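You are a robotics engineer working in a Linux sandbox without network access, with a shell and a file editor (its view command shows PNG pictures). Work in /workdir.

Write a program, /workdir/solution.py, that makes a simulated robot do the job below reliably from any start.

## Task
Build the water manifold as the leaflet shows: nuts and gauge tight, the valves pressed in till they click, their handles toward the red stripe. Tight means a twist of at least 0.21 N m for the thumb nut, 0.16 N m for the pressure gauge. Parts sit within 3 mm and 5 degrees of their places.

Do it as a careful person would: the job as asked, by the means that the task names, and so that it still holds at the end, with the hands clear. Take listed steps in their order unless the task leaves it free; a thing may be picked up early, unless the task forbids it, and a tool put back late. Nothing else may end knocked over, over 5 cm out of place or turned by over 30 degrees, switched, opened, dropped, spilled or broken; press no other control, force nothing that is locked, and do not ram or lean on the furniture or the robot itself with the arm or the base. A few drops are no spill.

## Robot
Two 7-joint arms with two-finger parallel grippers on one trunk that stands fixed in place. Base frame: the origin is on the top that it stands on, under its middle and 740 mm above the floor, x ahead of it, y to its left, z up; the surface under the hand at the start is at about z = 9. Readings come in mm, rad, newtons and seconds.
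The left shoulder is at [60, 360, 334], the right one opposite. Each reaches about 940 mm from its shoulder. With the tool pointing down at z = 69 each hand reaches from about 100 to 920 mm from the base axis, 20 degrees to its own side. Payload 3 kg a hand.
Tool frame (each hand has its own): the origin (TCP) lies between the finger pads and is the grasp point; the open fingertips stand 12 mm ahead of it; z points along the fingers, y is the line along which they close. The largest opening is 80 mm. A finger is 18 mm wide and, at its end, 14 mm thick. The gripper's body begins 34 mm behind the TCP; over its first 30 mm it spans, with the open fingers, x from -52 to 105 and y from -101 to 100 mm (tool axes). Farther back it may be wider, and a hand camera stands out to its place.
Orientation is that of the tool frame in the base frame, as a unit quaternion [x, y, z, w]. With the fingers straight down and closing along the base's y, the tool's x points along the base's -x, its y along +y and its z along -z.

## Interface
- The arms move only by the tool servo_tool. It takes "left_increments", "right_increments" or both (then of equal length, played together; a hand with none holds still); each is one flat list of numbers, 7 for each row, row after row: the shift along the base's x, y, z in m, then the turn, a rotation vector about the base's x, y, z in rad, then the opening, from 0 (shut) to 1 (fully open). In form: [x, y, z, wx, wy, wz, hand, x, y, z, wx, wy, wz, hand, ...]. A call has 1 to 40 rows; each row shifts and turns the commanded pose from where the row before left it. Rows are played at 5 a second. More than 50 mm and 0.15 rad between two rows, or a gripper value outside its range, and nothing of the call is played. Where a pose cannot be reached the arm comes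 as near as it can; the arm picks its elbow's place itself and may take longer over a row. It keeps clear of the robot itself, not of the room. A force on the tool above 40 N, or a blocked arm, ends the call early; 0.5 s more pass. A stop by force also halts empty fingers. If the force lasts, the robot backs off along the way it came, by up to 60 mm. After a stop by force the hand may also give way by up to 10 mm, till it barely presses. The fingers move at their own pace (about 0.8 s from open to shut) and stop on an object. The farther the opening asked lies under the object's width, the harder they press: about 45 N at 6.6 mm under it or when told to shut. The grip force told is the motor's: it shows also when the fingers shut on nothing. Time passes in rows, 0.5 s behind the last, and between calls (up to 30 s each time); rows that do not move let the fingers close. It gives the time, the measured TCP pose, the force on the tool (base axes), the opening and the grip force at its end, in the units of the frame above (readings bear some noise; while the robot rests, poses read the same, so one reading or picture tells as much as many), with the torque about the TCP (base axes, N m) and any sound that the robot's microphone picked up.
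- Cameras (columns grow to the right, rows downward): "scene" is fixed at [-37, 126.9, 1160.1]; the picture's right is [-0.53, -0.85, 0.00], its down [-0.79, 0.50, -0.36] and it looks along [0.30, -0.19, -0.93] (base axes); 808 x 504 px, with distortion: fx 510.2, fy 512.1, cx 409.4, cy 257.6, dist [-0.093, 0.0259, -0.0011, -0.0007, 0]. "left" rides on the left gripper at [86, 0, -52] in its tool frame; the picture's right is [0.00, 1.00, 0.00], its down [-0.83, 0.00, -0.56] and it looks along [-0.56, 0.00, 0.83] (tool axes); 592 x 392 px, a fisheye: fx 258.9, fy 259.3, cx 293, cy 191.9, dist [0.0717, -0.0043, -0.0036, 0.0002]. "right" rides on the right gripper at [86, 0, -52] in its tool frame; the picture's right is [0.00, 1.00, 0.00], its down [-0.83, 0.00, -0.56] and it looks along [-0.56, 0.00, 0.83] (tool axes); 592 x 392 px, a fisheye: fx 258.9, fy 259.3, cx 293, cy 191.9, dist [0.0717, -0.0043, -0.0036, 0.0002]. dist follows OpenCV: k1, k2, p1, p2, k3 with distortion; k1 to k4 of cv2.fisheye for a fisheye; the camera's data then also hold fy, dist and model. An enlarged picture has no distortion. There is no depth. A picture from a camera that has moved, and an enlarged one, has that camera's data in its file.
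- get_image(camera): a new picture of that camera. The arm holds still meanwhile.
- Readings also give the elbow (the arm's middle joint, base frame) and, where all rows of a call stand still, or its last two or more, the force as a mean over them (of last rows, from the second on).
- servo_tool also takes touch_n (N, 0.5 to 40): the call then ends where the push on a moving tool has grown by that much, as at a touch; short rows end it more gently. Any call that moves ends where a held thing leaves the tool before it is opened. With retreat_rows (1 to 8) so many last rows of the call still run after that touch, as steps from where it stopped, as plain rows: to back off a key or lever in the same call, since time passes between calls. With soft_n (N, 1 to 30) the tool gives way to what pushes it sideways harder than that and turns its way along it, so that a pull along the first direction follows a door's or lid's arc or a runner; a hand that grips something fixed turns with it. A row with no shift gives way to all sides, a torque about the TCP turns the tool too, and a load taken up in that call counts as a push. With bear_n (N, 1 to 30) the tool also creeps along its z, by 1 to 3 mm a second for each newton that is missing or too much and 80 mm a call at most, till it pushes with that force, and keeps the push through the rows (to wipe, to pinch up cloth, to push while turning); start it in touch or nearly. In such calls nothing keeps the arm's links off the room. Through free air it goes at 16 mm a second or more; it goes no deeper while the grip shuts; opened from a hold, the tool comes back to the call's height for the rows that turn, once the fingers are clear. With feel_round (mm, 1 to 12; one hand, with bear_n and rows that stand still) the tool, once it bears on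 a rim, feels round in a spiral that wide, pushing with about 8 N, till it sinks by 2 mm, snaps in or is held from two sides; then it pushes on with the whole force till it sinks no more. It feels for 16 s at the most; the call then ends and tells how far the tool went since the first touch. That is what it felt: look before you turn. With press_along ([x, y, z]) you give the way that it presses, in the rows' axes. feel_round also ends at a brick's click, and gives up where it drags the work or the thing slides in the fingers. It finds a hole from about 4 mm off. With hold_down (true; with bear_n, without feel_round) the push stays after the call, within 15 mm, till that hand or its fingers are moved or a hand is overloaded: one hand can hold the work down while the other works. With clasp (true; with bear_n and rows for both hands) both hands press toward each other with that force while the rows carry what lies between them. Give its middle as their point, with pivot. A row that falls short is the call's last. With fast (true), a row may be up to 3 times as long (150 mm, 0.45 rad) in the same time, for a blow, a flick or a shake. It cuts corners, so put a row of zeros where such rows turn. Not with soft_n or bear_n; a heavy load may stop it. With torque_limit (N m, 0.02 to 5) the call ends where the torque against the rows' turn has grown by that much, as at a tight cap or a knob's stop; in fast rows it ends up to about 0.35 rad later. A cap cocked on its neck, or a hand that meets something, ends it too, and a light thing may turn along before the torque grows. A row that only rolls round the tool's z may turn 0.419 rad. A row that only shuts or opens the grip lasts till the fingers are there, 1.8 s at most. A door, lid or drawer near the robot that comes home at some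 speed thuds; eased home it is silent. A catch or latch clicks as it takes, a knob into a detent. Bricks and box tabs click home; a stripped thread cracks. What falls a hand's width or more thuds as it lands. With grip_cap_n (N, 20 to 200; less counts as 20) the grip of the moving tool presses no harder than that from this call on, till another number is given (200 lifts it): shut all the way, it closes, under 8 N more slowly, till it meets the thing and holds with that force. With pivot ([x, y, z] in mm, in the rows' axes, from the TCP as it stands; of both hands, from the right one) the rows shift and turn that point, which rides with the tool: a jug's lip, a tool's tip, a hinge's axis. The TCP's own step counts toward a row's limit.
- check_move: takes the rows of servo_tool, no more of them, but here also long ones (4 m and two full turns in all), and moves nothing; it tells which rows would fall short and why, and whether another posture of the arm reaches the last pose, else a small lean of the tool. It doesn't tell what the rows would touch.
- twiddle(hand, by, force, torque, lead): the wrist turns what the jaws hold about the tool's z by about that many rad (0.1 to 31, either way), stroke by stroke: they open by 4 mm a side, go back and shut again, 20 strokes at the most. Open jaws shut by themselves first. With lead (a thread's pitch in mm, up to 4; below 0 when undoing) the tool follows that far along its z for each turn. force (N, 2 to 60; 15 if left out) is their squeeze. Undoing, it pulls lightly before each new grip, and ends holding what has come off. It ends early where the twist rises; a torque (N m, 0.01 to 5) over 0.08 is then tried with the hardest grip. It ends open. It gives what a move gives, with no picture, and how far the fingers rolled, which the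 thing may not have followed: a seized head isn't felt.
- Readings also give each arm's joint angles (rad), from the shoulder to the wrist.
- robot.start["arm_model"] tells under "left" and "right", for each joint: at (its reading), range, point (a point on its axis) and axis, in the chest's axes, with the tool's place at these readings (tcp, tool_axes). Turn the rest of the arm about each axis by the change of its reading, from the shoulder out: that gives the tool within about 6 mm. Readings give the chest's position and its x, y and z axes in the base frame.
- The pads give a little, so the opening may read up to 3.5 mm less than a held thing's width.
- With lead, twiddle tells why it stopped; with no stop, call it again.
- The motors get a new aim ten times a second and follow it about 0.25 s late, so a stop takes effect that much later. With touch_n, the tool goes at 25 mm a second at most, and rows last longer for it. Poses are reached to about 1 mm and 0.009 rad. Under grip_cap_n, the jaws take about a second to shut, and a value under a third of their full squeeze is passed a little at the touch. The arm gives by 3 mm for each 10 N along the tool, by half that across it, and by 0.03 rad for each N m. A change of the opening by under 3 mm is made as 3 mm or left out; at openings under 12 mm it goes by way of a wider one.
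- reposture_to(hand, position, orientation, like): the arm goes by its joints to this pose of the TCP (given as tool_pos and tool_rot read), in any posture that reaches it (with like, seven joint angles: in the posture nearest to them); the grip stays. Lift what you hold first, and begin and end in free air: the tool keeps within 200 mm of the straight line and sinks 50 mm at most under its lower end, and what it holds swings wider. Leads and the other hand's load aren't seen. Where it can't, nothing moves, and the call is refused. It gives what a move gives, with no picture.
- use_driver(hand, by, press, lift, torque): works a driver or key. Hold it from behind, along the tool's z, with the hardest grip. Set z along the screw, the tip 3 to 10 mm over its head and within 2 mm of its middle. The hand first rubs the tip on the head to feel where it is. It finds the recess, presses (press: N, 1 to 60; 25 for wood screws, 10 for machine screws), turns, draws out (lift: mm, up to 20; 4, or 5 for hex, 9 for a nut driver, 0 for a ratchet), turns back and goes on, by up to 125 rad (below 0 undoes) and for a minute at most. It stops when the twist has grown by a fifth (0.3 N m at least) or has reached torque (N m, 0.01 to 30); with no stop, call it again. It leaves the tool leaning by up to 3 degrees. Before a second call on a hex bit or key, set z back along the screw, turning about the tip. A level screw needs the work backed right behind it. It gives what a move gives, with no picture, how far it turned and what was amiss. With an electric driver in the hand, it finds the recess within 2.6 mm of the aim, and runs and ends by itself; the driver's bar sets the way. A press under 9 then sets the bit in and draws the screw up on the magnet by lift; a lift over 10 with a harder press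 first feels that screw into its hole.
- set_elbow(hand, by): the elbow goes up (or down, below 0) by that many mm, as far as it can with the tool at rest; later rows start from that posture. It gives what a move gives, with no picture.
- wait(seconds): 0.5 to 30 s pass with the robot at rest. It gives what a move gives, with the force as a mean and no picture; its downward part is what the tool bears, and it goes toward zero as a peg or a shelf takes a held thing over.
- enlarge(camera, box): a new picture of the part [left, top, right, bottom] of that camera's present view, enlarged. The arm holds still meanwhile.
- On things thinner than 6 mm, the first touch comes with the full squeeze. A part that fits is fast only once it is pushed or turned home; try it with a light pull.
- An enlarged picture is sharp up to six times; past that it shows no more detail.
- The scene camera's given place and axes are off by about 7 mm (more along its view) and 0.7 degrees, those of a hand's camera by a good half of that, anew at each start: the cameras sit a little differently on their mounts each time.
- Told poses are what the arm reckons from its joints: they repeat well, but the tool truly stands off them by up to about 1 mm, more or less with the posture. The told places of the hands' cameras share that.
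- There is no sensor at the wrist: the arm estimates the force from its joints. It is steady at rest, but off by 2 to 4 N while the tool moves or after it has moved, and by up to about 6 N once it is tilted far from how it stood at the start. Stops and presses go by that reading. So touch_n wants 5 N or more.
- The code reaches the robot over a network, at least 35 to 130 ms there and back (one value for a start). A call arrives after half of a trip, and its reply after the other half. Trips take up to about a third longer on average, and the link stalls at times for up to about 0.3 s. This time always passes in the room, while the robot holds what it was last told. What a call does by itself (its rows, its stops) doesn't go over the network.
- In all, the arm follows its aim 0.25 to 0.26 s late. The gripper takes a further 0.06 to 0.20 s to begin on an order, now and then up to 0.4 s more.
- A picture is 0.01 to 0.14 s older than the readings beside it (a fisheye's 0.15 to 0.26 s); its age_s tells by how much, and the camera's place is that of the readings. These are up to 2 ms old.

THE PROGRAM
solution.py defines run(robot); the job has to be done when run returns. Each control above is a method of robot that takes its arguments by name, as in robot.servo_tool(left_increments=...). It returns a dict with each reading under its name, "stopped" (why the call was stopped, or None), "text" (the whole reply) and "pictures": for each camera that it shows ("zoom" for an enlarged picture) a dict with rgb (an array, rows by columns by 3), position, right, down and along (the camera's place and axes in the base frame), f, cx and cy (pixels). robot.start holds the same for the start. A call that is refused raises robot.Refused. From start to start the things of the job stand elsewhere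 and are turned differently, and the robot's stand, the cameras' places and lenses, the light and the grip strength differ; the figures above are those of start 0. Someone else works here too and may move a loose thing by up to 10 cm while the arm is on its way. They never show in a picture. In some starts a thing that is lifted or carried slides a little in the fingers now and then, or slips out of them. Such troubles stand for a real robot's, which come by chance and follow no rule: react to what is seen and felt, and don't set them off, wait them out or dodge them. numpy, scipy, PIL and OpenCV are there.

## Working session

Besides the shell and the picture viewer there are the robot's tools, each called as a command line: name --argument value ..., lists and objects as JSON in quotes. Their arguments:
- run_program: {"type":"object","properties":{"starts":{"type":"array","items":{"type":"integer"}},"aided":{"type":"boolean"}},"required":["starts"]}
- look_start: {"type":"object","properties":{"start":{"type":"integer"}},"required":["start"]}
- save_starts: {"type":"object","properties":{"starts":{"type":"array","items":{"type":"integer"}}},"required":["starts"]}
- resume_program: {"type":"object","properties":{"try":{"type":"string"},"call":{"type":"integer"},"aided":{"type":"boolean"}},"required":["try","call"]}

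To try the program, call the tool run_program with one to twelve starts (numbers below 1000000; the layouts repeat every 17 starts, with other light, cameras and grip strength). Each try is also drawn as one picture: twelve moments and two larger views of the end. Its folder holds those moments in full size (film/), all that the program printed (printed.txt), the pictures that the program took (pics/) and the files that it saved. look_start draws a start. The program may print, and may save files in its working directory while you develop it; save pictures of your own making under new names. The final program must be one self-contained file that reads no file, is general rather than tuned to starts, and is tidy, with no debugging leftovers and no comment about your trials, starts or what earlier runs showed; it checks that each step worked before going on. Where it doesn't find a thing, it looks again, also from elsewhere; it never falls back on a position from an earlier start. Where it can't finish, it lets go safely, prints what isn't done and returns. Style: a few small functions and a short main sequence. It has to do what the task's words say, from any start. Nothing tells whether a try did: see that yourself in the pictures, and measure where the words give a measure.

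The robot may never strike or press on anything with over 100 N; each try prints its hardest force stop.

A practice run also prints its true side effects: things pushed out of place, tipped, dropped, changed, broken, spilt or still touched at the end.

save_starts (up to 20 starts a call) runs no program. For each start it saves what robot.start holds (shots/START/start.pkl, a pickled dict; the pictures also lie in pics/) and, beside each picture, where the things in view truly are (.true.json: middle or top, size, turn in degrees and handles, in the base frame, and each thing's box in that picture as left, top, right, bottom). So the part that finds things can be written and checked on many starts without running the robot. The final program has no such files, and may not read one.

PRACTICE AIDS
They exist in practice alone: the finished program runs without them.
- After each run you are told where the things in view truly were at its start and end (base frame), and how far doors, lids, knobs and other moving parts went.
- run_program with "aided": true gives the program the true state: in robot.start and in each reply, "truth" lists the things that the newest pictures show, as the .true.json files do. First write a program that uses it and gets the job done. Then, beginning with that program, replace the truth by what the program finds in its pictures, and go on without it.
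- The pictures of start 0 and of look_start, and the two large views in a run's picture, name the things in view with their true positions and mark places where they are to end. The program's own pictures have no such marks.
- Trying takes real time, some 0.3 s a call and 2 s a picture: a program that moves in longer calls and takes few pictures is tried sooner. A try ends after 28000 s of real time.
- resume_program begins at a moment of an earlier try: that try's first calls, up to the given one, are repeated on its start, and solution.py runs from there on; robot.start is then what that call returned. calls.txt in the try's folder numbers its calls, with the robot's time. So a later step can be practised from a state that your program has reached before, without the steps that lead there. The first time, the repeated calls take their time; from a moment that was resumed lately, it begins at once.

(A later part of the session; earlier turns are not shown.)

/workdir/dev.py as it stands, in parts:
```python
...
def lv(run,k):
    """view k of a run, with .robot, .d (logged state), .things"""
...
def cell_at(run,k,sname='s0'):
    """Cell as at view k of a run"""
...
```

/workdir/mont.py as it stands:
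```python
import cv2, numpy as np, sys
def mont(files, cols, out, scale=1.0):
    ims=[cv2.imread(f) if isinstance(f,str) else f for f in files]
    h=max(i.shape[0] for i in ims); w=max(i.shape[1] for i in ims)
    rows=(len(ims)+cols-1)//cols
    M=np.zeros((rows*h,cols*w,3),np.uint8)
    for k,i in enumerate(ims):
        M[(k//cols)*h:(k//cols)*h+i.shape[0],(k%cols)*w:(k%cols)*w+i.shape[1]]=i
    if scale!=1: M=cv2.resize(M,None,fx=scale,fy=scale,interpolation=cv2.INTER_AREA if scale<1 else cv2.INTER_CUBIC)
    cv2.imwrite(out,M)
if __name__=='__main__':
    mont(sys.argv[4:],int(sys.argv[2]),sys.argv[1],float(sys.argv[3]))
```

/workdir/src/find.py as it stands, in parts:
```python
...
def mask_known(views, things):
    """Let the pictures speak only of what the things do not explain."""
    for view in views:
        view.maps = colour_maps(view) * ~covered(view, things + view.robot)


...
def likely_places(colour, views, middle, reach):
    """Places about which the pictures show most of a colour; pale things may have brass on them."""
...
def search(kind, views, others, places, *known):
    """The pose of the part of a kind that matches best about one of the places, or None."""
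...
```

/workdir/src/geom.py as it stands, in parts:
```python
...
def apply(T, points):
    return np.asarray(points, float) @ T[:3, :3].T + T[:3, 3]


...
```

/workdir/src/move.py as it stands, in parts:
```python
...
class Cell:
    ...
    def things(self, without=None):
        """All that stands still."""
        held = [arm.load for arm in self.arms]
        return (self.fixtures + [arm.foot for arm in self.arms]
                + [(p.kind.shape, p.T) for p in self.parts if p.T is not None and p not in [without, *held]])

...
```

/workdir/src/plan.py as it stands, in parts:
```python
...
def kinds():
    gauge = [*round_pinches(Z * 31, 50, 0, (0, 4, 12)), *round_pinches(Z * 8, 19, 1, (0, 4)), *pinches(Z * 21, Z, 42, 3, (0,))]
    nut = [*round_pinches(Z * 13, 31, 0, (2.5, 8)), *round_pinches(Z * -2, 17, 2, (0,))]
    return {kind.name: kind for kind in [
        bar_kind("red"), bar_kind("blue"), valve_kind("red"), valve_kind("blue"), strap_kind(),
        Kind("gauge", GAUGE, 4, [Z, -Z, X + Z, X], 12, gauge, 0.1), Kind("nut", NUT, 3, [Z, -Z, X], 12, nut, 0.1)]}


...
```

```bash
cd /workdir && cat src/plan.py src/see.py
```

```text
# ---------------------------------------------------------------- the parts and how they can be held

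SPARE, TIGHT, BACK = 12, 6, 60


def pinches(point, closing, width, cost, depths=(0, 4, 8)):
    """Grasps across a thing from all sides: the tool's pose in the thing's frame, the width and the cost."""
    first = -Z if abs(closing[2]) < 0.5 else np.cross(Y, closing)
    for y, angle, depth in itertools.product((closing, -closing), np.radians(np.arange(0, 360, 15)), depths):
        z = apply(spin(y, angle), first)
        yield pose(point - depth * z, np.array([np.cross(y, z), y, z]).T), width, cost + depth ** 2 / 50


def round_pinches(point, width, cost, depths=(0, 4, 8), step=30):
    for angle in np.radians(np.arange(0, 180, step)):
        yield from pinches(point, apply(spin(Z, angle), X), width, cost, depths)


class Kind(Looks):
    """A kind of part: how it looks, lies, is held and goes in."""

    def __init__(self, name, shape, step, ups, turns, grasps, lean):
        super().__init__(shape, step)
        self.name, self.ups, self.lean = name, ups, lean
        self.hover = shift(z=35 + 0.6 * self.radius)
        self.turns = np.array([spin(Z, 2 * np.pi * k / turns) for k in range(turns)])
        self.grasps, self.widths, self.costs = (np.array(column) for column in zip(*grasps))
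        itself = [(shape, np.eye(4))]
        fits = (self.room_for(2, np.eye(4), itself) > 0) & (gaps(LENS, self.grasps, itself) > 0)
        self.grasps, self.widths, self.costs = self.grasps[fits], self.widths[fits], self.costs[fits]

    def room_for(self, spare, T, things):
        """The room that a hand, opened by so much more than needed, has at each grasp of a part at T."""
        room = np.zeros(len(self.grasps))
        for width in set(self.widths):
            room[self.widths == width] = gaps(hand_shape(min(80, int(width) + spare), BACK), T @ self.grasps[self.widths == width], things, 12)
        return room

    def beside(self, hold, width):
        """The added cost of each grasp while the other hand has this hold; cameras and wrists need a wider berth."""
        hand = hand_shape(width + SPARE, BACK)
        room = np.min([gaps(mine, self.grasps, [(theirs, hold)], berth + 12) - berth for k, berth in ((3, 11), (5, 28))
                       for mine, theirs in ((hand, [hand[k]]), ([hand[k]], hand))] + [self.room_for(SPARE, np.eye(4), [(hand, hold)])], 0)
        return np.where(room > 3, (12 - room) / 4, np.inf)

    @functools.cache
    def beside_grasp(self, k):
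        return self.beside(self.grasps[k], int(self.widths[k]))


def bar_kind(colour):
    """A bar is held by a port only with the fingertips clear of its body, on whose edges it would tip."""
    grasps = [grasp for y in (8, -20, 36, -36, -50, 66) for grasp in pinches((0, y, 20), X, 29, (y - 8) ** 2 / 400, (0, 6, 11))]
    grasps += [*pinches((0, 8, 15), Z, 30, 1, (2,)), *pinches((0, -52, 15), Z, 30, 5, (2,))]
    grasps += [grasp for way in (Z + X, Z - X) for grasp in pinches((0, 8, 15), unit(way), 41, 9, (2, 7))]
    grasps += [grasp for y in PORTS[1:] for grasp in round_pinches((0, y, 43), 28, 6, (0, 3))
               if apply(grasp[0], hand_shape(28)[0].points)[:, 2].min() > 30.5]
    return Kind(f"{colour} bar", bar_shape(colour), 8, [Z, X, -X], 1, grasps, 0.8)


def valve_kind(colour):
    grasps = [*round_pinches(Z * 4.5, 15, 0.5, step=15), *round_pinches(Z * 62, 22, 4, step=15), *pinches(Z * 33.4, Z, 67, 2),
              *pinches(Z * 44, Y, 23, 0), *pinches((6, 0, 44), X, 35, 1), *pinches((6, 0, 30), X, 35, 1)]
    grasps += [grasp for x in (-6, 6) for grasp in pinches((x, 0, 33.4), Z, 67, 3.5, (4, 8))]
    return Kind(f"{colour} valve", valve_shape(colour), 3.5, [Y, -Y, X, Z, -Z], 1, grasps, 0.28)


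def strap_kind():
    """The strap is never held so that it points at the hand's camera."""
    grasps = [grasp for x in (0, -25, 25, -50, 50) for grasp in pinches((x, 0, 13), Y, 24, abs(x) / 40, (2, 5, 8))
              if abs(apply(grasp[0], LENS[0].points[0])[2] - 13) > 25]
    grasps += [grasp for x in (0, -42, 42) for grasp in pinches((x, 0, 13), Z, 8, 1, (2,))]
    return Kind("strap", STRAP, 4.5, [Z, -Z, Y], 2, grasps, 0.8)


@functools.cache
def kinds():
    gauge = [*round_pinches(Z * 31, 50, 0, (0, 4, 12)), *round_pinches(Z * 8, 19, 1, (0, 4)), *pinches(Z * 21, Z, 42, 3, (0,))]
    nut = [*round_pinches(Z * 13, 31, 0, (2.5, 8)), *round_pinches(Z * -2, 17, 2, (0,))]
    return {kind.name: kind for kind in [
        bar_kind("red"), bar_kind("blue"), valve_kind("red"), valve_kind("blue"), strap_kind(),
        Kind("gauge", GAUGE, 4, [Z, -Z, X + Z, X], 12, gauge, 0.1), Kind("nut", NUT, 3, [Z, -Z, X], 12, nut, 0.1)]}


class Part:
    def __init__(self, kind, T=None):
        self.kind, self.T, self.step, self.missed = kind, T, None, []
        self.clicked = self.fast = False
        self.tries = self.doubts = 0

    @property
    def middle(self):
        return apply(self.T, self.kind.centre)


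# ---------------------------------------------------------------- choosing grasps

HANDOVER = 4


def reach_costs(cell, arm, tools, aside, without=None, wary=0.5):
    """Postures for tool poses shifted aside, and the cost of reaching those, the poses themselves, and drawing back."""
    if not len(tools):
        return np.zeros((0, 7)), np.zeros(0)
    q_aside, cost = arm.chain.solve(aside)
    q, reached = arm.chain.follow(tools, q_aside, 16)
    cost += 16 * ~arm.chain.follow(tools @ shift(z=-BACK), q_aside, 8)[1]
    wrist = hand_shape(40)[-1:]
    room = np.minimum(cell.room(arm, q, wrist, without=without), cell.room(arm, q_aside, wrist, without=without))
    room = np.min([room, *(gaps(hand_shape(40), poses, [cell.other(arm).foot]) - 27 for poses in (aside, tools))], 0)
    cost = (cost + arm.chain.strain(q)) / 2 + wary * np.maximum(arm.chain.doubtful(q), arm.chain.doubtful(q_aside))
    return q_aside, np.where(reached & (room > 5), cost + 25 / room.clip(5), np.inf)


def placings(cell, arm, part, goals, holds, widths):
    """For each hold the cost of putting the part at its best goal, which goal that is, and the posture above it."""
    kind, tools = part.kind, goals[None] @ holds[:, None]
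    room = np.array([gaps(hand_shape(int(width) + TIGHT, BACK), row, cell.things(part), 10) if -hold[2, 2] > math.cos(kind.lean)
                     else np.zeros(len(goals)) for row, hold, width in zip(tools, holds, widths)])
    cost, q = np.full(room.shape, np.inf), np.zeros((*room.shape, 7))
    q[room > 0.8], cost[room > 0.8] = reach_costs(cell, arm, tools[room > 0.8], kind.hover @ tools[room > 0.8], part, 4)
    best = cost.argmin(1)
    return cost.min(1) + 20 * (1 + holds[:, 2, 2]), best, q[np.arange(len(holds)), best]


def prospects(cell, part, goals):
    """For each arm what each grasp will cost till the part is at a goal, with one handover at most."""
    kind = part.kind
    direct = {arm: placings(cell, arm, part, goals, kind.grasps, kind.widths)[0] + kind.costs for arm in cell.arms}
    upright = np.flatnonzero(kind.grasps[:, 2, 2] < -0.99)
    return {arm: np.min([direct[arm]] + [kind.costs + HANDOVER + kind.beside_grasp(int(k)) + direct[cell.other(arm)][k]
                                         for k in upright if direct[cell.other(arm)][k] < np.inf], 0)
            for arm in cell.arms}


def pickings(cell, part, goals):
    """The ways to pick a part up that lead to a goal, best first: arm, grasp, opening and the posture before it."""
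    kind, options, later = part.kind, [], prospects(cell, part, goals)
    wide, narrow = (kind.room_for(spare, part.T, cell.things(part)) for spare in (SPARE, TIGHT))
    ks = np.flatnonzero(narrow > 1)
    for arm in cell.arms:
        tools = part.T @ kind.grasps[ks]
        postures, costs = reach_costs(cell, arm, tools, tools @ shift(z=-BACK), part)
        costs += (3 - wide[ks]).clip(0, 5) + 3 * (1 + tools[:, 2, 2]) + cell.rng.random(len(ks)) * 3 * (part.tries - 1)
        costs += sum(8 * (np.abs(tools - T) / [1, 1, 1, 60] < 0.2).all((1, 2)) for T in part.missed)
        likely = np.union1d(np.argsort(costs + later[arm][ks])[:10], np.argsort(costs + later[arm][ks].clip(0, 12))[:30])
        for i in likely[costs[likely] < np.inf]:
            k = int(ks[i])
            twice = kind.costs[k] + HANDOVER + np.min(kind.beside_grasp(k) + later[cell.other(arm)])
            opening = kind.widths[k] + (SPARE if wide[k] > min(2, narrow[k] - 0.5) else TIGHT)
            options.append((costs[i] + min(later[arm][k], twice), arm, k, opening, postures[i]))
    return [option[1:] for option in sorted(options, key=lambda option: option[0]) if option[0] < 60]


def touchings(cell, part):
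    """The easiest ways to set shut fingertips on top of a part, for each arm: tool poses, the postures over them and the costs."""
    kind, middle = part.kind, apply(part.T, part.kind.heart)
    tops = apply(part.T, kind.heart + np.outer((-9, 0, 9), Z)) * [1, 1, 0] + 300 * Z
    tops[:, 2] -= first_hit([(kind.shape, part.T)], tops, np.tile(-Z, (3, 1)))[0]
    leans = [0 * X] + [lean * apply(spin(Z, k * np.pi / 4), X) for lean in (0.3, 0.6, 0.85) for k in range(8)]
    tools = np.array([pose(top, lean) @ spin(Z, yaw) @ DOWN @ shift(z=-12) for top in tops[tops[:, 2] > 0] for lean in leans
                      for yaw in np.radians(np.arange(0, 360, 30))])
    tools = tools[gaps(hand_shape(0, BACK), tools, cell.things(part), 10) > 3]
    for arm in cell.arms:
        postures, costs = reach_costs(cell, arm, tools, shift(z=BACK) @ tools, part)
        costs += 30 * (1 + tools[:, 2, 2]) + norm((tools @ shift(z=12))[:, :2, 3] - middle[:2], axis=1) / 3
        best = np.argsort(costs)[:min(50, np.isfinite(costs).sum())]
        if len(best):
            yield arm, tools[best], postures[best], costs[best]


def draggings(cell, part):
    """The ways to slide a part to where more grasps reach it, best first: arm, shift and the posture over the part."""
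    kind, things, starts, options = part.kind, cell.things(part), list(touchings(cell, part)), []
    for angle, length in itertools.product(np.radians(np.arange(0, 360, 20)), (40, 90, 180)):
        way = apply(spin(Z, angle), length * X)
        path = shifts(np.linspace(0, way, 10))
        room = gaps(kind.shape, path @ part.T, things[1:])
        rubs, (x, y, _) = room.min() < min(room[0] - 0.5, 4), part.middle + way
        if (length == 40 or not rubs) and x > 110 and abs(y - cell.plate.T[1, 3]) < 700:
            gain = np.sqrt((kind.room_for(SPARE, path[-1] @ part.T, things) > 2).mean()) * 60 - length / 40
            gain = gain / 4 + room.min() - 20 if rubs else gain
            for arm, tools, postures, costs in starts:
                clear = gaps(hand_shape(0, BACK), path[:, None] @ tools, things, 10).reshape(10, -1).min(0)
                costs = costs + reach_costs(cell, arm, tools, path[-1] @ tools, part)[1]
                costs = np.where(clear > 3, costs - clear / 3 + 3 * cell.rng.random(len(tools)), np.inf)
                options.append((costs.min() - gain, arm, way, postures[costs.argmin()]))
    return [option[1:] for option in sorted(options, key=lambda option: option[0]) if option[0] < 60]


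def meeting(cell, giver, grasp):
    """Where the giver should hold its part for the other hand to take a grasp: the cost and both postures."""
    taker = cell.other(giver)
    poses = np.tile(np.eye(4), (3000, 1, 1))
    poses[:, :3, :3] = Rotation.random(3000, random_state=0).as_matrix()
    poses[:, :3, 3] = cell.rng.uniform((280, -170, 130), (470, 170, 270), (3000, 3)) - poses[:, :3, :3] @ giver.load.kind.centre
    ease = sum(((poses @ hold)[:, :3, 2] * unit(poses[:, :3, 3] - arm.chain.point[0] - 200 * Z)).sum(1)
               for arm, hold in ((giver, giver.hold), (taker, grasp)))
    poses = poses[np.argsort(-ease)[:120]]
    q_giver, cost = giver.chain.solve(poses @ giver.hold)
    q_taker, more = reach_costs(cell, taker, poses @ grasp, poses @ grasp @ shift(z=-BACK))
    room = np.minimum(cell.room(giver, q_giver), gaps(hand_shape(80, BACK), poses @ grasp, cell.things()))
    links = norm(giver.chain.links(q_giver)[:, :9, None] - taker.chain.links(q_taker)[:, None, :9], axis=3).min((1, 2))
    cost = np.where((room > BERTH) & (links > ARMS_APART + 50), cost + more + poses[:, 2, 3] / 100, np.inf)
    k = cost.argmin()
    return cost[k], q_giver[k], q_taker[k]


# ---------------------------------------------------------------- recognising things

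COLOURS = ["red", "blue", "brass", "pale", "cream", "dark", "brown", "bore", "print"]
SHOWS_AS = {"grey": "pale", "steel": "pale", "chrome": "pale"}
SIGHTS = np.array([(math.cos(2.4 * k) * math.sqrt(1 - z * z), math.sin(2.4 * k) * math.sqrt(1 - z * z), z)
                   for k, z in enumerate(np.linspace(1, -1, 160))])


def covered(view, things):
    """For each colour the pixels where the things show it, or show something that is no part of the job."""
    height, width = view.rgb.shape[:2]
    pixels = np.stack(np.meshgrid(np.arange(1, width + 2, 3), np.arange(1, height + 2, 3)), -1)
    met = first_hit(things, view.T[:3, 3], view.rays(pixels).reshape(-1, 3))[1]
    masks = np.zeros((len(met), len(COLOURS)), np.uint8)
    for solid in set(met) - {None}:
        colour = SHOWS_AS.get(solid.colour, solid.colour)
        masks[met == solid] = [colour in (None, "print", c) or (c == "print" and colour != "wood") for c in COLOURS]
    masks = ndimage.maximum_filter(masks.reshape(*pixels.shape[:2], -1), (3, 3, 1))
    return masks.repeat(3, 0).repeat(3, 1)[:height, :width] > 0


def colour_maps(view):
    """For each colour how much each pixel speaks for it (1) or against it (-1)."""
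    red, green, blue = np.moveaxis(np.log(view.soft), 2, 0)
    tones = np.dstack([(red + green + blue) / 3, red - green, green - blue])
    lit = tones[tones[..., 0] > np.median(tones[..., 0]) - 0.3]
    wood = np.median(lit[lit[:, 2] > np.percentile(lit[:, 2], 97) - 0.13], 0)
    light, redness, yellowness = np.moveaxis(tones - wood, 2, 0)
    is_red, is_blue = (redness - 0.3) / 0.15, (-redness - yellowness - 0.55) / 0.15
    plain = np.minimum((-yellowness - 0.085) / 0.04, np.minimum(-is_red, -is_blue))
    maps = dict(red=is_red, blue=is_blue, brass=(yellowness - 0.2) / 0.1, bore=(-light - 0.6) / 0.2,
                pale=np.minimum(plain, (light + 0.5) / 0.1), dark=np.minimum(plain + 0.5, (-light - 0.25) / 0.1),
                brown=np.minimum((redness - light / 3 - 0.1) / 0.05, -plain), print=np.max([plain, is_red, is_blue], 0))
    maps["cream"] = maps["pale"].clip(0, 1) - np.maximum(is_red, is_blue).clip(0, 1)
    in_circle = view.rays(np.stack(np.meshgrid(*map(np.arange, light.shape[::-1])), -1)) @ view.T[:3, 2] > 0.45
    return np.dstack([maps[c] for c in COLOURS]).clip(-1, 1) * in_circle[..., None]


class Looks:
    """How a shape looks from all sides: points on it with their colours, and a rim of points beside it."""

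    def __init__(self, shape, step):
        corners = np.vstack([solid.points for solid in shape])
        self.shape, self.centre = shape, (corners.min(0) + corners.max(0)) / 2
        self.radius = norm(corners - self.centre, axis=1).max()
        main = max(shape, key=lambda solid: solid.hull.volume)
        self.colour, self.heart = SHOWS_AS.get(main.colour, main.colour), main.centre
        self.corners, self.step = corners[ConvexHull(corners).vertices], step

    @functools.cache
    def seen_from(self, k):
        across = unit(np.cross(SIGHTS[k], (0.31, 0.73, 0.61)))
        steps = np.arange(-self.radius - self.step, self.radius + 2 * self.step, self.step)
        grid = self.centre + steps[:, None, None] * across + steps[:, None] * np.cross(SIGHTS[k], across)
        start = grid.reshape(-1, 3) + 2 * self.radius * SIGHTS[k]
        depth, met = first_hit([(self.shape, np.eye(4))], start, np.tile(-SIGHTS[k], (len(start), 1)))
        on = np.isfinite(depth)
        depth = ndimage.minimum_filter(depth.reshape(grid.shape[:2]), 3).ravel().clip(np.where(on, depth, 0))
        rim = np.isfinite(depth) & ~on
        points = np.vstack([start[i] - depth[i, None] * SIGHTS[k] for i in (on, rim)])
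        colours = [solid.colour for solid in met[on]] + [self.colour] * rim.sum()
        trust = np.array([0.2 if solid.colour in ("steel", "chrome") else 1 for solid in met[on]])
        weights = np.append(trust / trust.mean(), [-0.7] * rim.sum())
        return points, np.array([COLOURS.index(SHOWS_AS.get(c, c)) for c in colours]), weights

    def match(self, views, poses):
        """For each pose the evidence for it and how much could have been seen, both in whole sights."""
        evidence, seen = np.zeros((2, len(poses)))
        usual = np.abs(self.seen_from(0)[2]).sum()
        for view in views:
            eyes = np.einsum("ni,nij->nj", view.T[:3, 3] - poses[:, :3, 3], poses[:, :3, :3]) - self.centre
            sights, middles = (eyes @ SIGHTS.T).argmax(1), poses[:, :3, :3] @ self.centre + poses[:, :3, 3]
            worth = np.clip((330 + self.radius ** 2 / 200 - norm((middles - view.T[:3, 3])[:, :2], axis=1)) / 120, 0, 1)
            for k in np.unique(sights[worth > 0]):
                (points, colours, weights), i = self.seen_from(int(k)), (sights == k) & (worth > 0)
                pixels = view.project(points @ poses[i, :3, :3].swapaxes(1, 2) + poses[i, None, :3, 3])
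                column, row = np.moveaxis(np.rint(pixels).astype(int), 2, 0)
                inside = view.inside(pixels, 0)
                values = view.maps[row * inside, column * inside, colours] * inside
                evidence[i] += values @ weights * worth[i] / usual
                seen[i] += (values != 0) @ np.abs(weights) * worth[i] / usual
        return evidence, seen

    def share(self, views, T):
        """The evidence for a pose as a share of what could be seen."""
        evidence, seen = self.match(views, T[None])
        return evidence[0] / max(seen[0], 0.5)

    def distinct(self, views, poses, count):
        """The best matching poses that differ from one another."""
        poses, kept = poses[np.argsort(-self.match(views, poses)[0])], []
        marks = np.array([[*solid.centre, 1] for solid in self.shape] + [[*self.corners[0], 1]] * (len(self.shape) == 1)) @ poses.swapaxes(1, 2)
        while len(poses) and len(kept) < count:
            kept.append(poses[0])
            differs = norm(marks - marks[0], axis=2).max(1) > 8
            poses, marks = poses[differs], marks[differs]
        return np.array(kept)

    def moved(self, poses, steps):
        """The poses after shifts (mm) and turns (in 1/50 rad) about the shape's middle."""
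        result = np.array(poses)
        result[..., :3, :3] = Rotation.from_rotvec(steps[..., 3:] / 50).as_matrix() @ poses[..., :3, :3]
        result[..., :3, 3] += (poses - result)[..., :3, :3] @ self.centre + steps[..., :3]
        return result

    def climb(self, views, poses, slack):
        """Improve the match of each pose by small random steps along a few of its own axes."""
        rng, count = np.random.default_rng(0), len(poses)
        spread = np.repeat([8 + self.radius / 6, min(20, 800 / self.radius)], 3)
        for reach in np.geomspace(1, 0.1, 12):
            steps = rng.normal(size=(count, 24, 6)) * spread * reach * (rng.random((count, 24, 6)) < 0.35)
            steps = (steps.reshape(count, 48, 3) @ poses[:, :3, :3].swapaxes(1, 2)).reshape(-1, 6) @ slack.T
            steps[::24] = 0
            trials = self.moved(np.repeat(poses, 24, 0), steps)
            poses = trials[24 * np.arange(count) + self.match(views, trials)[0].reshape(count, 24).argmax(1)]
        return poses

    def fit(self, views, T, others, slack, reaches=(4, 2, 1.2)):
        """The pose near T whose outline fits the edges in the pictures, and the share of the outline that does."""
        def misfits(x):
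            return np.concatenate([misfit(view, found, self.moved(T, slack @ x)) for view, found in zip(views, edges)])

        x = np.zeros(6)
        for reach in reaches:
            edges = [find_edges(view, self.shape, self.moved(T, slack @ x), others + view.robot, reach, min(self.step / 3, 3))
                     for view in views]
            weights = np.concatenate([found[3] for found in edges])
            if len(weights) < 12:
                return T, 0.0
            x = robust_fit(misfits, x, weights, reach)
        return self.moved(T, slack @ x), float(np.mean(weights * (np.abs(misfits(x)) < reaches[-1] / 2)))


def robust_fit(misfits, x, weights, reach):
    """The small x that makes the weighted misfits least, heeding little those that are far off."""
    for _ in range(3):
        heed = np.sqrt(weights / (1 + (misfits(x) * 3 / reach) ** 2))
        x = least_squares(lambda x: np.concatenate([misfits(x) * heed, 0.1 * x]), x, method="lm", max_nfev=8 * len(x)).x
    return x


def slack_along(T, shares):
    """How freely (0 to 1) a pose may shift along and turn about the axes of T."""
    return np.kron(np.eye(2), T[:3, :3]) * shares


FREE, LEVEL = np.eye(6), np.diag([1, 1, .004, .002, .002, 1])
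```

```bash
cd /workdir && cat dev.py build.sh final.py; cat src/arm.py src/move.py
```

```text
import pickle,sys,glob,json,os
for f in ['geom','shapes','view','see','kin','arm','move','find','plan','work','main']:
    if os.path.exists(f'/workdir/src/{f}.py'): exec(compile(open(f'/workdir/src/{f}.py').read(),f,'exec'))
from mont import mont
np.set_printoptions(precision=2,suppress=True,linewidth=160)
def ortho(view,T,xs,ys,res,grid=10):
    """rectified on plane z=0 of T; picture: x up, y left"""
    gx=np.arange(xs[1],xs[0],-res); gy=np.arange(ys[1],ys[0],-res)
    P=np.stack(np.broadcast_arrays(gx[:,None],gy[None,:],0.),-1)
    im=view.sample(view.rgb,view.project(apply(T,P)))[...,::-1].copy()
    if grid:
        o=im.copy()
        for x in np.arange(np.ceil(xs[0]/grid)*grid,xs[1],grid):
            r=int(round((xs[1]-x)/res)); cv2.line(o,(0,r),(im.shape[1],r),(0,255,0),1); cv2.putText(im,'%d'%x,(0,r),0,.35,(0,0,0))
        for y in np.arange(np.ceil(ys[0]/grid)*grid,ys[1],grid):
            c=int(round((ys[1]-y)/res)); cv2.line(o,(c,0),(c,im.shape[0]),(0,255,0),1); cv2.putText(im,'%d'%y,(c-8,10),0,.3,(0,0,0))
        im=cv2.addWeighted(im,.8,o,.2,0)
    return im
def draw(view,things,others=(),step=1.5,scale=1,im=None):
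    if im is None: im=cv2.resize(view.rgb[...,::-1].copy(),None,fx=scale,fy=scale,interpolation=cv2.INTER_CUBIC)
    for k,(shape,T) in enumerate(things):
        p,o,c=visible_outline(view,shape,T,[t for j,t in enumerate(things) if j!=k]+list(others),step)
        if len(p):
            for u in (view.project(apply(T,p))+.5)*scale-.5: cv2.circle(im,(int(u[0]*16),int(u[1]*16)),12,(0,255,0),-1,cv2.LINE_AA,4)
    return im
def loadpic(f):
    p=json.load(open(f[:-4]+'.json')); p['rgb']=cv2.imread(f)[...,::-1].copy(); return p
def note(*a): print("  #",*a)
def err(*a): return ""
def lastrun(s): return sorted(glob.glob(f'/workdir/runs/*_start{s}'))[-1]
_CELLS={}
class FakeRobot:
    class Refused(Exception):pass
    def __init__(s,st): s.start=st
def lv(run,k):
    """view k of a run, with .robot, .d (logged state), .things"""
    d=pickle.load(open(f'{run}/v{k:03d}.pkl','rb')); s=int(run.split('start')[-1])%17
    if s not in _CELLS: _CELLS[s]=Cell(FakeRobot(pickle.load(open(f'/workdir/shots/{s}/start.pkl','rb'))))
    cell=_CELLS[s]; v=View(d['pic'],d['mount']); v.tool=d['tool']; v.d=d
    v.robot=[(hand_shape(round(d['gap']))[:3],d['tool'])]
    for a,q,g in zip(cell.arms,d['q'],d['gaps']):
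        v.robot+=[(BALL,pose(p)) for p in a.chain.links(q[None])[0][:(7 if a.name==d['h'] else 10)]]
        if a.name!=d['h']: v.robot.append((hand_shape(round(g)),a.chain.forward(q[None])[0][0]))
    v.fixed=[(TABLE,np.eye(4)),(POLE,np.eye(4))]+[a.foot for a in cell.arms]+([(PLATE,d['plate']),(WALLS,d['plate'])] if d['plate'] is not None else [])
    v.parts=[(kinds()[n].shape,T) for n,T,p in d['parts'] if T is not None]
    return v
def wire(v,things,im=None,col=(0,255,0),step=2):
    im=v.rgb[...,::-1].copy() if im is None else np.ascontiguousarray(im)
    for solids,T in things:
        for s in solids:
            p,_=s.outline(apply(inv(T),v.T[:3,3]),step)
            for u in v.project(apply(T,p)):
                if abs(u).max()<2000: cv2.circle(im,(int(u[0]+.5),int(u[1]+.5)),0,col,-1)
    return im
def edgepic(v,shape,T,others=(),reach=1.5,step=2,im=None):
    if im is None: im=v.rgb[...,::-1].copy()
    e=find_edges(v,shape,T,list(others)+v.robot,reach,step)
    for p,w,m in zip(v.project(apply(T,e[0])),e[3],misfit(v,e,T)):
        cv2.circle(im,(int(p[0]*16),int(p[1]*16)),10,(0,255,0) if w>.5 and abs(m)<reach/2 else (255,0,255),-1,cv2.LINE_AA,4)
    return im
def cell_at(run,k,sname='s0'):
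    """Cell as at view k of a run"""
    S=pickle.load(open(f'{run}/s0.pkl','rb')); d=pickle.load(open(f'{run}/v{k:03d}.pkl','rb'))
    cell=Cell(FakeRobot(S['start'])); cell.plate=Part(Looks(PLATE,6),d['plate']); cell.unseen.clear()
    cell.fixtures+=[(PLATE,cell.plate.T),(WALLS,cell.plate.T),(BLOCK,S['fix'][0]),(LEAFLET,S['fix'][1])]
    for n,T,pl in d['parts']:
        cell.parts.append(Part(kinds()[n],T)); cell.parts[-1].step=pl; cell.parts[-1].tries=1
    for a,q,g,m in zip(cell.arms,d['q'],d['gaps'],S['arms']):
        setq(a,q,g); a.mount=m[0]
        if a.name==d['h'] and d['load']:
            c=[p for p in cell.parts if p.kind.name==d['load'] and not p.step]
            a.load=c[0] if len(c)==1 else cell.parts[d['li']] if 'li' in d else c[0]; a.hold=d['hold']; a.width=g
    return cell
def setq(a,q,g=None):
    T=a.chain.forward(np.array(q)[None])[0][0]
    a.readings.update({a.name+'_joint angles':list(q),a.name+'_tool_pos':list(T[:3,3]),a.name+'_tool_rot':list(Rotation.from_matrix(T[:3,:3]).as_quat())})
    if g is not None: a.readings[a.name+'_finger_gap']=g
def nviews(run): return len(glob.glob(run+'/v*.pkl'))
def goals_of(cell,step):
    base=next((p for p in cell.parts if p.kind.name==step.base),cell.plate)
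    return base.T@step.seat@kinds()[step.name].turns
def tname(cell,solids):
    for n in ('TABLE','POLE','PLATE','WALLS','BLOCK','LEAFLET','FOOT','BALL'):
        if solids is globals()[n]: return n
    return next((k.name for k in kinds().values() if k.shape is solids),'other')
def why(cell,shape,T,things,lim=4):
    out=[]
    for solids,U in things:
        for i,a in enumerate(shape):
            for j,b in enumerate(solids):
                g=gaps([a],T,[([b],U)])[0]
                if g<lim: out.append(f'h{i}-{tname(cell,solids)}{j}:{g:.1f}')
    return ' '.join(out)
def views_before(run,word):
    """index of the last view before each log line containing word"""
    k=None; out=[]
    for l in open(run+'/log.txt'):
        if ' get_im ' in l or ' enlarg ' in l: k=int(l.split()[-1])
        if word in l and k not in out: out.append(k)
    return out
LOGH=[]
def swings(run):
    out=[]
    if not os.path.exists(run+'/swings.pkl'): return out
    with open(run+'/swings.pkl','rb') as f:
        while True:
            try: out.append(pickle.load(f))
            except EOFError: return out
#!/bin/bash
# usage: build.sh [extra dev files]
cd /workdir
for f in geom shapes view see kin arm move find plan work main; do [ -f src/$f.py ] && cat src/$f.py; done > solution.py
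for f in $([ $# -gt 0 ] && echo devlog.py) "$@"; do cat $f >> solution.py; done
python3 -c "import ast;ast.parse(open('/workdir/solution.py').read())"
"""src -> solution.py without the dev lines"""
import re,ast
s=''.join(open(f'/workdir/src/{f}.py').read() for f in 'geom shapes view see kin arm move find plan work main'.split())
s='\n'.join(l for l in s.split('\n') if not re.match(r'\s*(note\(|save\(|final\(|cell\.start =)',l))
for a,b in [('place, fits = base','place, _ = base'),('part.T, quality = kind.fit([view], T, [], FREE','part.T, _ = kind.fit([view], T, [], FREE'),
            ('    reply = arm.slide(shift(z=10)','    arm.slide(shift(z=10)')]:
    assert s.count(a)==1,a; s=s.replace(a,b)
ast.parse(s); assert not re.search(r'\b(note|err|truth)\b',s)
open('/workdir/solution.py','w').write(s); print(len(s.split('\n')),'lines')


# ---------------------------------------------------------------- the arms

LINK_RADIUS, ARMS_APART, BERTH, SWAY = 68, 200, 25, 0.5
BALL = [Solid(None, LINK_RADIUS * 1.12 * unit(np.array(list(itertools.product((-1, 0, 1), repeat=3)))))]


class Trouble(Exception):
    """A step did not work."""


class NoWay(Trouble):
    """An arm does not get to where it should."""


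class Arm:
    """One arm with its gripper and its camera."""

    def __init__(self, robot, readings, name):
        self.robot, self.readings, self.name = robot, readings, name
        chest = pose(readings["chest position"], np.array(readings["chest axes"]).T)
        self.chain = Chain(readings["arm_model"][name], chest)
        self.foot = (FOOT, shift(*self.chain.point[0, :2]))
        self.lens = View(readings["pictures"][name])
        self.camera = inv(self.T) @ self.lens.told
        self.mount = np.eye(4)
        self.opening = self.gap
        self.load, self.hold, self.width, self.sure = None, None, 0, False

    def read(self, what):
        return np.array(self.readings[f"{self.name}_{what}"], float)

    @property
    def T(self):
        return pose(self.read("tool_pos"), Rotation.from_quat(self.read("tool_rot")).as_matrix())

    @property
    def q(self):
        return self.read("joint angles")

    @property
    def gap(self):
        return float(self.read("finger_gap"))

    def shape(self, sway=0.0):
        """The hand and what it holds, which may tip by so much between the fingers, in the tool frame."""
        load = [Solid(None, np.vstack([apply(spin(Y, tip) @ inv(self.hold), self.load.kind.corners) for tip in (-sway, 0, sway)]))
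                ] if self.load else []
        return hand_shape(round(self.gap)) + load

    def body(self, q):
        """The whole arm in a posture, as things."""
        return [(self.shape(), self.chain.tools(q[None])[0])] + [(BALL, pose(p)) for p in self.chain.links(q[None])[0]]

    def call(self, control, **arguments):
        try:
            reply = getattr(self.robot, control)(**arguments)
        except self.robot.Refused as refusal:
            raise NoWay(f"{control} was refused: {refusal}") from None
        self.readings.update(reply)
        if self.load and (sounds := re.findall("heard: (snap|click|pop)", reply["text"])):
            self.load.clicked = sounds[-1] != "pop"
        if self.load and "left the tool" in (reply["stopped"] or ""):
            raise Trouble(f"the {self.load.kind.name} has slipped out")
        return reply

    def play(self, step, turn, count, control="servo_tool", **guards):
        row = [*np.divide(step, 1000), *turn, min(self.opening / 80, 1)]
        return self.call(control, **{f"{self.name}_increments": [float(v) for v in row] * count}, **guards)

    def check_reach(self, step):
        """See that the tool can be shifted by so much."""
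        text = self.play(step, (0, 0, 0), 1, "check_move")["text"]
        if any(float(short) > 3 for short in re.findall(r"short by ([\d.]+) mm", text)):
            raise NoWay(f"the {self.name} arm does not reach so far")

    def rest(self, seconds=0.5):
        return self.call("wait", seconds=seconds)

    def grip(self, opening):
        self.opening = opening
        return self.play((0, 0, 0), (0, 0, 0), 3)

    def slide(self, goal, pace=5.0, **guards):
        """Move the tool straight to a pose, pace mm a row; the reply tells of a stop."""
        step, turn = (goal - self.T)[:3, 3], rotvec(goal @ inv(self.T))
        count = int(min(40, max(norm(step) / pace, norm(turn) * 100 / pace) + 1))
        return self.play(step / count, turn / count, count, **guards)

    def swing(self, q):
        """Move by the joints to the posture q; with a load, in halves where the whole way is refused."""
        goal = self.chain.tools(q[None])[0]
        try:
            reply = self.call("reposture_to", hand=self.name, position=goal[:3, 3].tolist(), like=q.tolist(),
                              orientation=Rotation.from_matrix(goal[:3, :3]).as_quat().tolist())
        except NoWay:
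            if self.load and np.abs(q - self.q).max() > 0.3:
                self.swing((self.q + q) / 2)
                return self.swing(q)
            self.chain.shunned.append(q)
            raise
        if reply["stopped"]:
            self.sure = False
            self.slide(shift(z=50) @ self.T, touch_n=12)
        if reply["stopped"] or apart(self.T, goal)[0] > 8:
            raise NoWay(f"the {self.name} arm stopped on its way: {reply['stopped']}")

    def picture(self, points=None):
        """A picture from the hand, enlarged on the points if some are given."""
        if points is None:
            return View(self.call("get_image", camera=self.name)["pictures"][self.name], self.mount)
        pixels = self.lens.project(points, self.T @ self.camera @ self.mount)
        size = np.array(self.lens.rgb.shape[1::-1])
        middle = np.clip((pixels.min(0) + pixels.max(0)) / 2, 30, size - 30)
        half = np.clip(np.ptp(pixels, axis=0) / 2 + 12, 45, 170)
        frame = np.concatenate([np.maximum(middle - half, 0), np.minimum(middle + half, size)])
        return View(self.call("enlarge", camera=self.name, box=[int(v) for v in frame])["pictures"]["zoom"], self.mount)


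# ---------------------------------------------------------------- free moves

DOWN = spin(Y, np.pi)


class Cell:
    """The arms and what is known of the room."""

    def __init__(self, robot):
        readings = dict(robot.start)
        self.arms = [Arm(robot, readings, name) for name in ("left", "right")]
        self.fixtures = [(TABLE, np.eye(4)), (POLE, np.eye(4)), (BALL, pose(readings["pictures"]["scene"]["position"]))]
        self.unseen = [([box(None, (100, 900), (-900, 1100), (0, 130)), box(None, (560, 900), (-900, 1100), (0, 255))],
                        np.eye(4)), (WALLS, shift(280, min(290, self.arms[1].T[1, 3] + 670)))]
        self.parts = []
        self.plate = None
        self.offset = (0, 0)
        self.rng = np.random.default_rng(0)

    def other(self, arm):
        return self.arms[arm is self.arms[0]]

    def things(self, without=None):
        """All that stands still."""
        held = [arm.load for arm in self.arms]
        return (self.fixtures + [arm.foot for arm in self.arms]
                + [(p.kind.shape, p.T) for p in self.parts if p.T is not None and p not in [without, *held]])

    def look(self, arm, points=None):
        """A picture from a hand that knows where the robot itself is in it."""
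        view = arm.picture(points)
        view.arm, view.tool, other = arm, view.told @ inv(arm.camera), self.other(arm)
        view.robot = ([(hand_shape(round(arm.gap))[:3], view.tool), (hand_shape(round(other.gap)), other.T)]
                      + arm.body(arm.q)[1:8] + other.body(other.q)[1:])
        return view

    def room(self, arm, q, shape=None, without=None):
        """How much room the hand, its load and the links have in each posture, wherever the other arm is."""
        other, shape, things = self.other(arm), shape or arm.shape(SWAY), self.things(without) + self.unseen
        tools, links = arm.chain.tools(q), arm.chain.links(q)
        own = [(BALL, pose(arm.chain.point[1]))] + [(BALL, shifts(links[:, k])) for k in (2, 3, 4, 5)]
        return np.min([gaps(shape, tools, things + own, 100),
                       gaps(shape, tools, [other.foot, (BALL, pose(other.chain.point[1]))], 100) - 12,
                       arms_room(links, other.chain.point[1]),
                       links_room(links[:, 2:], [thing for thing in things if thing is not arm.foot])], 0)

    def between(self, arm, q, theirs):
        """The room between an arm in each posture and the other arm in the posture theirs."""
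        hand, *balls = self.other(arm).body(theirs)
        shape, tools, links = arm.shape(), arm.chain.tools(q), arm.chain.links(q)
        return np.min([gaps(shape, tools, [hand], 100), gaps(shape, tools, balls, 100) - 12, links_room(links, [hand]) - 12,
                       *(arms_room(links, T[:3, 3]) for _, T in balls[:9])], 0)

    def room_now(self, arm, q, shape=None):
        return np.minimum(self.room(arm, q, shape), self.between(arm, q, self.other(arm).q))


def arms_room(links, point):
    """The room between links and a point of the other arm; the distance that the robot keeps has a berth in it."""
    beyond = norm(links[:, :9] - point, axis=2).min(1) - ARMS_APART
    return 2 * beyond + BERTH * (beyond > 0)


def links_room(links, things):
    return np.min([solid.height(apply(inv(T), links)).max(2).min(1) for solids, T in things for solid in solids], 0) - LINK_RADIUS


def grow_way(cell, arm, ends, free):
    """Postures in short free steps from one end to the other: two trees grow toward each other till they meet."""
    trees, stride = [[[end]] for end in ends], np.array([.05, .05, .05, .05, .1, .1, .12])
    for turn in range(80):
        mine, theirs = trees[turn % 2], trees[1 - turn % 2]
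        tips, others = np.array([way[-1] for way in mine]), np.array([way[-1] for way in theirs])
        closest = np.argsort(norm((others[:, None] - tips) / stride, axis=2).min(1))[:3]
        aims = ends[0] + cell.rng.random((24, 1)) * (ends[1] - ends[0]) + cell.rng.normal(size=(24, 7)) * (0.4 + turn / 60)
        aims = np.vstack([others[closest], others[-4:], aims.clip(arm.chain.low, arm.chain.high)])
        nearest = norm((aims[:, None] - tips) / stride, axis=2).argmin(1)
        shares = np.arange(1, 13)[:, None] / np.abs((aims - tips[nearest]) / stride).max(1).clip(1)
        lines = tips[nearest] + shares.clip(0, 1)[..., None] * (aims - tips[nearest])
        for k, count in enumerate(free(lines.reshape(-1, 7)).reshape(12, -1).cumprod(0).sum(0)):
            if count and k < len(closest) and shares[count - 1, k] >= 1:
                return (mine[nearest[k]] + theirs[closest[k]][::-1])[::1 - 2 * (turn % 2)]
            if count:
                mine.append(mine[nearest[k]] + [lines[count - 1, k]])
    arm.chain.shunned.append(ends[1])
    raise NoWay(f"the {arm.name} arm has no free way")


def swing_to(cell, arm, goal):
    """Bring an arm to a posture by straight moves of its joints that touch nothing."""
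    def free(q):
        away = np.abs(q[:, None] - ends)[..., :4].max(2)
        return ((cell.room_now(arm, q) > (rooms - 3 + 50 * away).min(1).clip(None, BERTH))
                & (arm.chain.tools(q)[:, 2, 3] > lowest - 20) & ((arm.chain.doubtful(q) < 2) | (away.min(1) < 0.25)))

    def straight(a, b):
        q = np.linspace(a, b, int(np.abs(b - a).max() / 0.04) + 3)
        places = arm.chain.tools(q)[:, :3, 3]
        return (places[:, 2].min() > places[[0, -1], 2].min() - 35
                and norm(places - np.linspace(*places[[0, -1]], len(q)), axis=1).max() < (50 if arm.load else 170)
                and free(q).all())

    ends = np.array([arm.q, goal])
    rooms, lowest = cell.room_now(arm, ends), arm.chain.tools(ends)[:, 2, 3].min()
    if cell.room_now(arm, ends, arm.shape(0.1))[1] < 1 or arm.chain.doubtful(goal) == np.inf:
        raise NoWay(f"the {arm.name} arm has no room there")
    way = list(ends) if straight(*ends) else grow_way(cell, arm, ends, free)
    while len(way) > 1:
        way = way[next((k for k in range(len(way) - 1, 1, -1) if straight(way[0], way[k])), 1):]
        arm.swing(way[0])


def first_that_works(action, options):
    """Carry out the action with the first of the options with which it works; that option."""
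    for option in options:
        with contextlib.suppress(NoWay):
            action(*option)
            return option
    raise NoWay("no way was found")


def park(cell, arm, theirs):
    """Fold an arm up, out of the way of the postures that the other is going to pass; that one first leaves its shoulder free."""
    other, folds = cell.other(arm), [(-0.5, 0, 2.4), (-0.9, 0, 2.4), (-0.8, 0, 2.0), (-0.35, 1.2, 1.8), (-0.35, -1.2, 1.8)]
    q = np.array([[a, lean, twist, bend, 0, np.pi - lean - bend, roll] for a in np.radians(np.arange(-90, 91, 10))
                  for lean, twist, bend in folds for roll in (-1.5, 0) if abs(a + twist) < 1.6])
    rooms = np.array([cell.between(arm, q, posture) for posture in theirs])
    aside = norm(arm.chain.tools(q)[:, None, :2, 3] - other.chain.links(theirs[-1][None])[..., :2], axis=2).min(1)
    q = q[np.argsort(np.abs(q - arm.q).sum(1) + 100 / rooms.clip(10).min(0) + 300 / rooms[-1].clip(1) + (350 - aside).clip(0) / 70)]
    if np.abs(q[0] - arm.q).max() > 0.1:
        if arms_room(other.chain.links(other.q[None]), arm.chain.point[1]) < 200:
            with contextlib.suppress(NoWay):
                swing_to(cell, other, other.q - (0.25, 0.1, 0, 0, 0, 0, 0))
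        first_that_works(swing_to, [(cell, arm, posture) for posture in q[cell.room_now(arm, q) > 10][:4]])


def travel(cell, arm, q):
    """Bring an arm to a posture through free air; the other arm makes way."""
    other, swept = cell.other(arm), np.linspace(arm.q, q, 6)[1:]
    if (cell.between(arm, swept, other.q) < [35, 35, 35, 35, 70]).any():
        with contextlib.suppress(NoWay):
            park(cell, other, swept)
    swing_to(cell, arm, q)


def viewpoints(cell, arm, target, distance, leans):
    """Tool poses and postures that look at a point, the direction of each look, and its cost."""
    sight = apply(arm.camera, [0, -0.12 * distance, distance])
    tools = np.array([pose(target) @ spin(Z, yaw) @ spin(Y, 0.48 - lean) @ DOWN @ pose(-sight)
                      for lean in leans for yaw in np.radians(np.arange(0, 360, 30) + cell.rng.uniform(0, 30))])
    q, strain = arm.chain.solve(tools)
    ways = unit((tools @ arm.camera)[:, :3, 3] - target)
    hidden = first_hit(cell.things(), target + 50 * ways, ways)[0] < distance
    cost = strain + 0.3 * np.abs(q - arm.q).max(1) + 10 * hidden + np.where(cell.room(arm, q) < BERTH, np.inf, 0)
    return tools, q, ways, cost


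def go_look(cell, arms, target, distance, leans, extra=lambda tools, ways: 0):
    """Bring the best placed of the arms to where its camera looks at a point; that arm."""
    options = []
    for arm, farther in itertools.product(arms, (0, 130)):
        tools, q, ways, cost = viewpoints(cell, arm, np.array(target, float), distance + farther, leans)
        options += zip(cost + extra(tools, ways) + farther / 20, itertools.repeat(arm), q)
    options.sort(key=lambda option: option[0])
    _, arm, _ = first_that_works(travel, [(cell, arm, q) for cost, arm, q in options[:8] if cost < 40])
    arm.rest()
    return arm
```

```bash
cd /workdir && export OMP_NUM_THREADS=1 OPENBLAS_NUM_THREADS=1 && cat > b_.py <<'E'
from dev import *
import time
run='runs/038_start136'
for g in ([*range(93,101)],[*range(103,111)],[*range(113,121)],[*range(123,131)]):
    c=cell_at(run,g[0]); views=[lv(run,k) for k in g]; mask_known(views,c.things())
    pl=likely_places('pale',views,apply(c.plate.T,(40,0,0)),(400,740))
    print(g,len(pl),np.flatnonzero(norm(pl[:,:2]-(583,385),axis=1)<40),pl[:6,:2].round().tolist())
    for p in pl[:3]:
        t=time.time(); search(kinds()['gauge'],views,c.things(),p[None]); print('   t',round(time.time()-t,1))
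E
timeout 560 python3 b_.py
```

```text
[93, 94, 95, 96, 97, 98, 99, 100] 15 [1] [[-20.0, -646.0], [584.0, 386.0], [304.0, 54.0], [-20.0, -742.0], [68.0, -446.0], [328.0, -218.0]]
  # search gauge [ -46.36 -609.97   18.82] [ 0.71 -0.    0.71] score 0.14 
   t 2.9
  # search gauge [582.82 384.04  25.13] [ 0.28 -0.96  0.03] score 0.71 
   t 2.0
  # search gauge [308.57  60.6   43.11] [ 1. -0. -0.] score -0.23 
   t 3.5
[103, 104, 105, 106, 107, 108, 109, 110] 15 [1] [[-4.0, 506.0], [584.0, 390.0], [308.0, 50.0], [328.0, -218.0], [68.0, -446.0], [584.0, -482.0]]
  # search gauge [  4.61 491.39  18.79] [ 0.71 -0.    0.71] score 0.07 
   t 1.0
  # search gauge [584.43 385.21  19.25] [-0.99 -0.14  0.03] score 0.75 
   t 2.3
  # search gauge [314.38  54.43  36.88] [ 0.71 -0.    0.71] score -0.15 
   t 4.1
[113, 114, 115, 116, 117, 118, 119, 120] 13 [1] [[-16.0, 486.0], [588.0, 390.0], [328.0, 50.0], [584.0, -482.0], [328.0, -218.0], [64.0, -450.0]]
  # search gauge [ -1.39 482.28  18.82] [ 0.71 -0.    0.71] score 0.01 
   t 2.0
  # search gauge [582.78 384.54  25.  ] [1. 0. 0.] score 0.75 
   t 1.5
  # search gauge [302.19  33.48  15.43] [-0.16 -0.64  0.75] score -0.06 
   t 2.9
[123, 124, 125, 126, 127, 128, 129, 130] 13 [2] [[-0.0, 486.0], [-20.0, -474.0], [588.0, 394.0], [328.0, -218.0], [584.0, -482.0], [528.0, -206.0]]
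  # search gauge [ 15.87 490.86  18.9 ] [0.71 0.   0.71] score 0.05 
   t 0.7
  # search gauge [ -34.49 -483.72   18.99] [0.71 0.   0.71] score 0.13 
   t 1.7
  # search gauge [583.58 385.84  21.88] [-0.01 -1.    0.01] score 0.75 
   t 1.4
```

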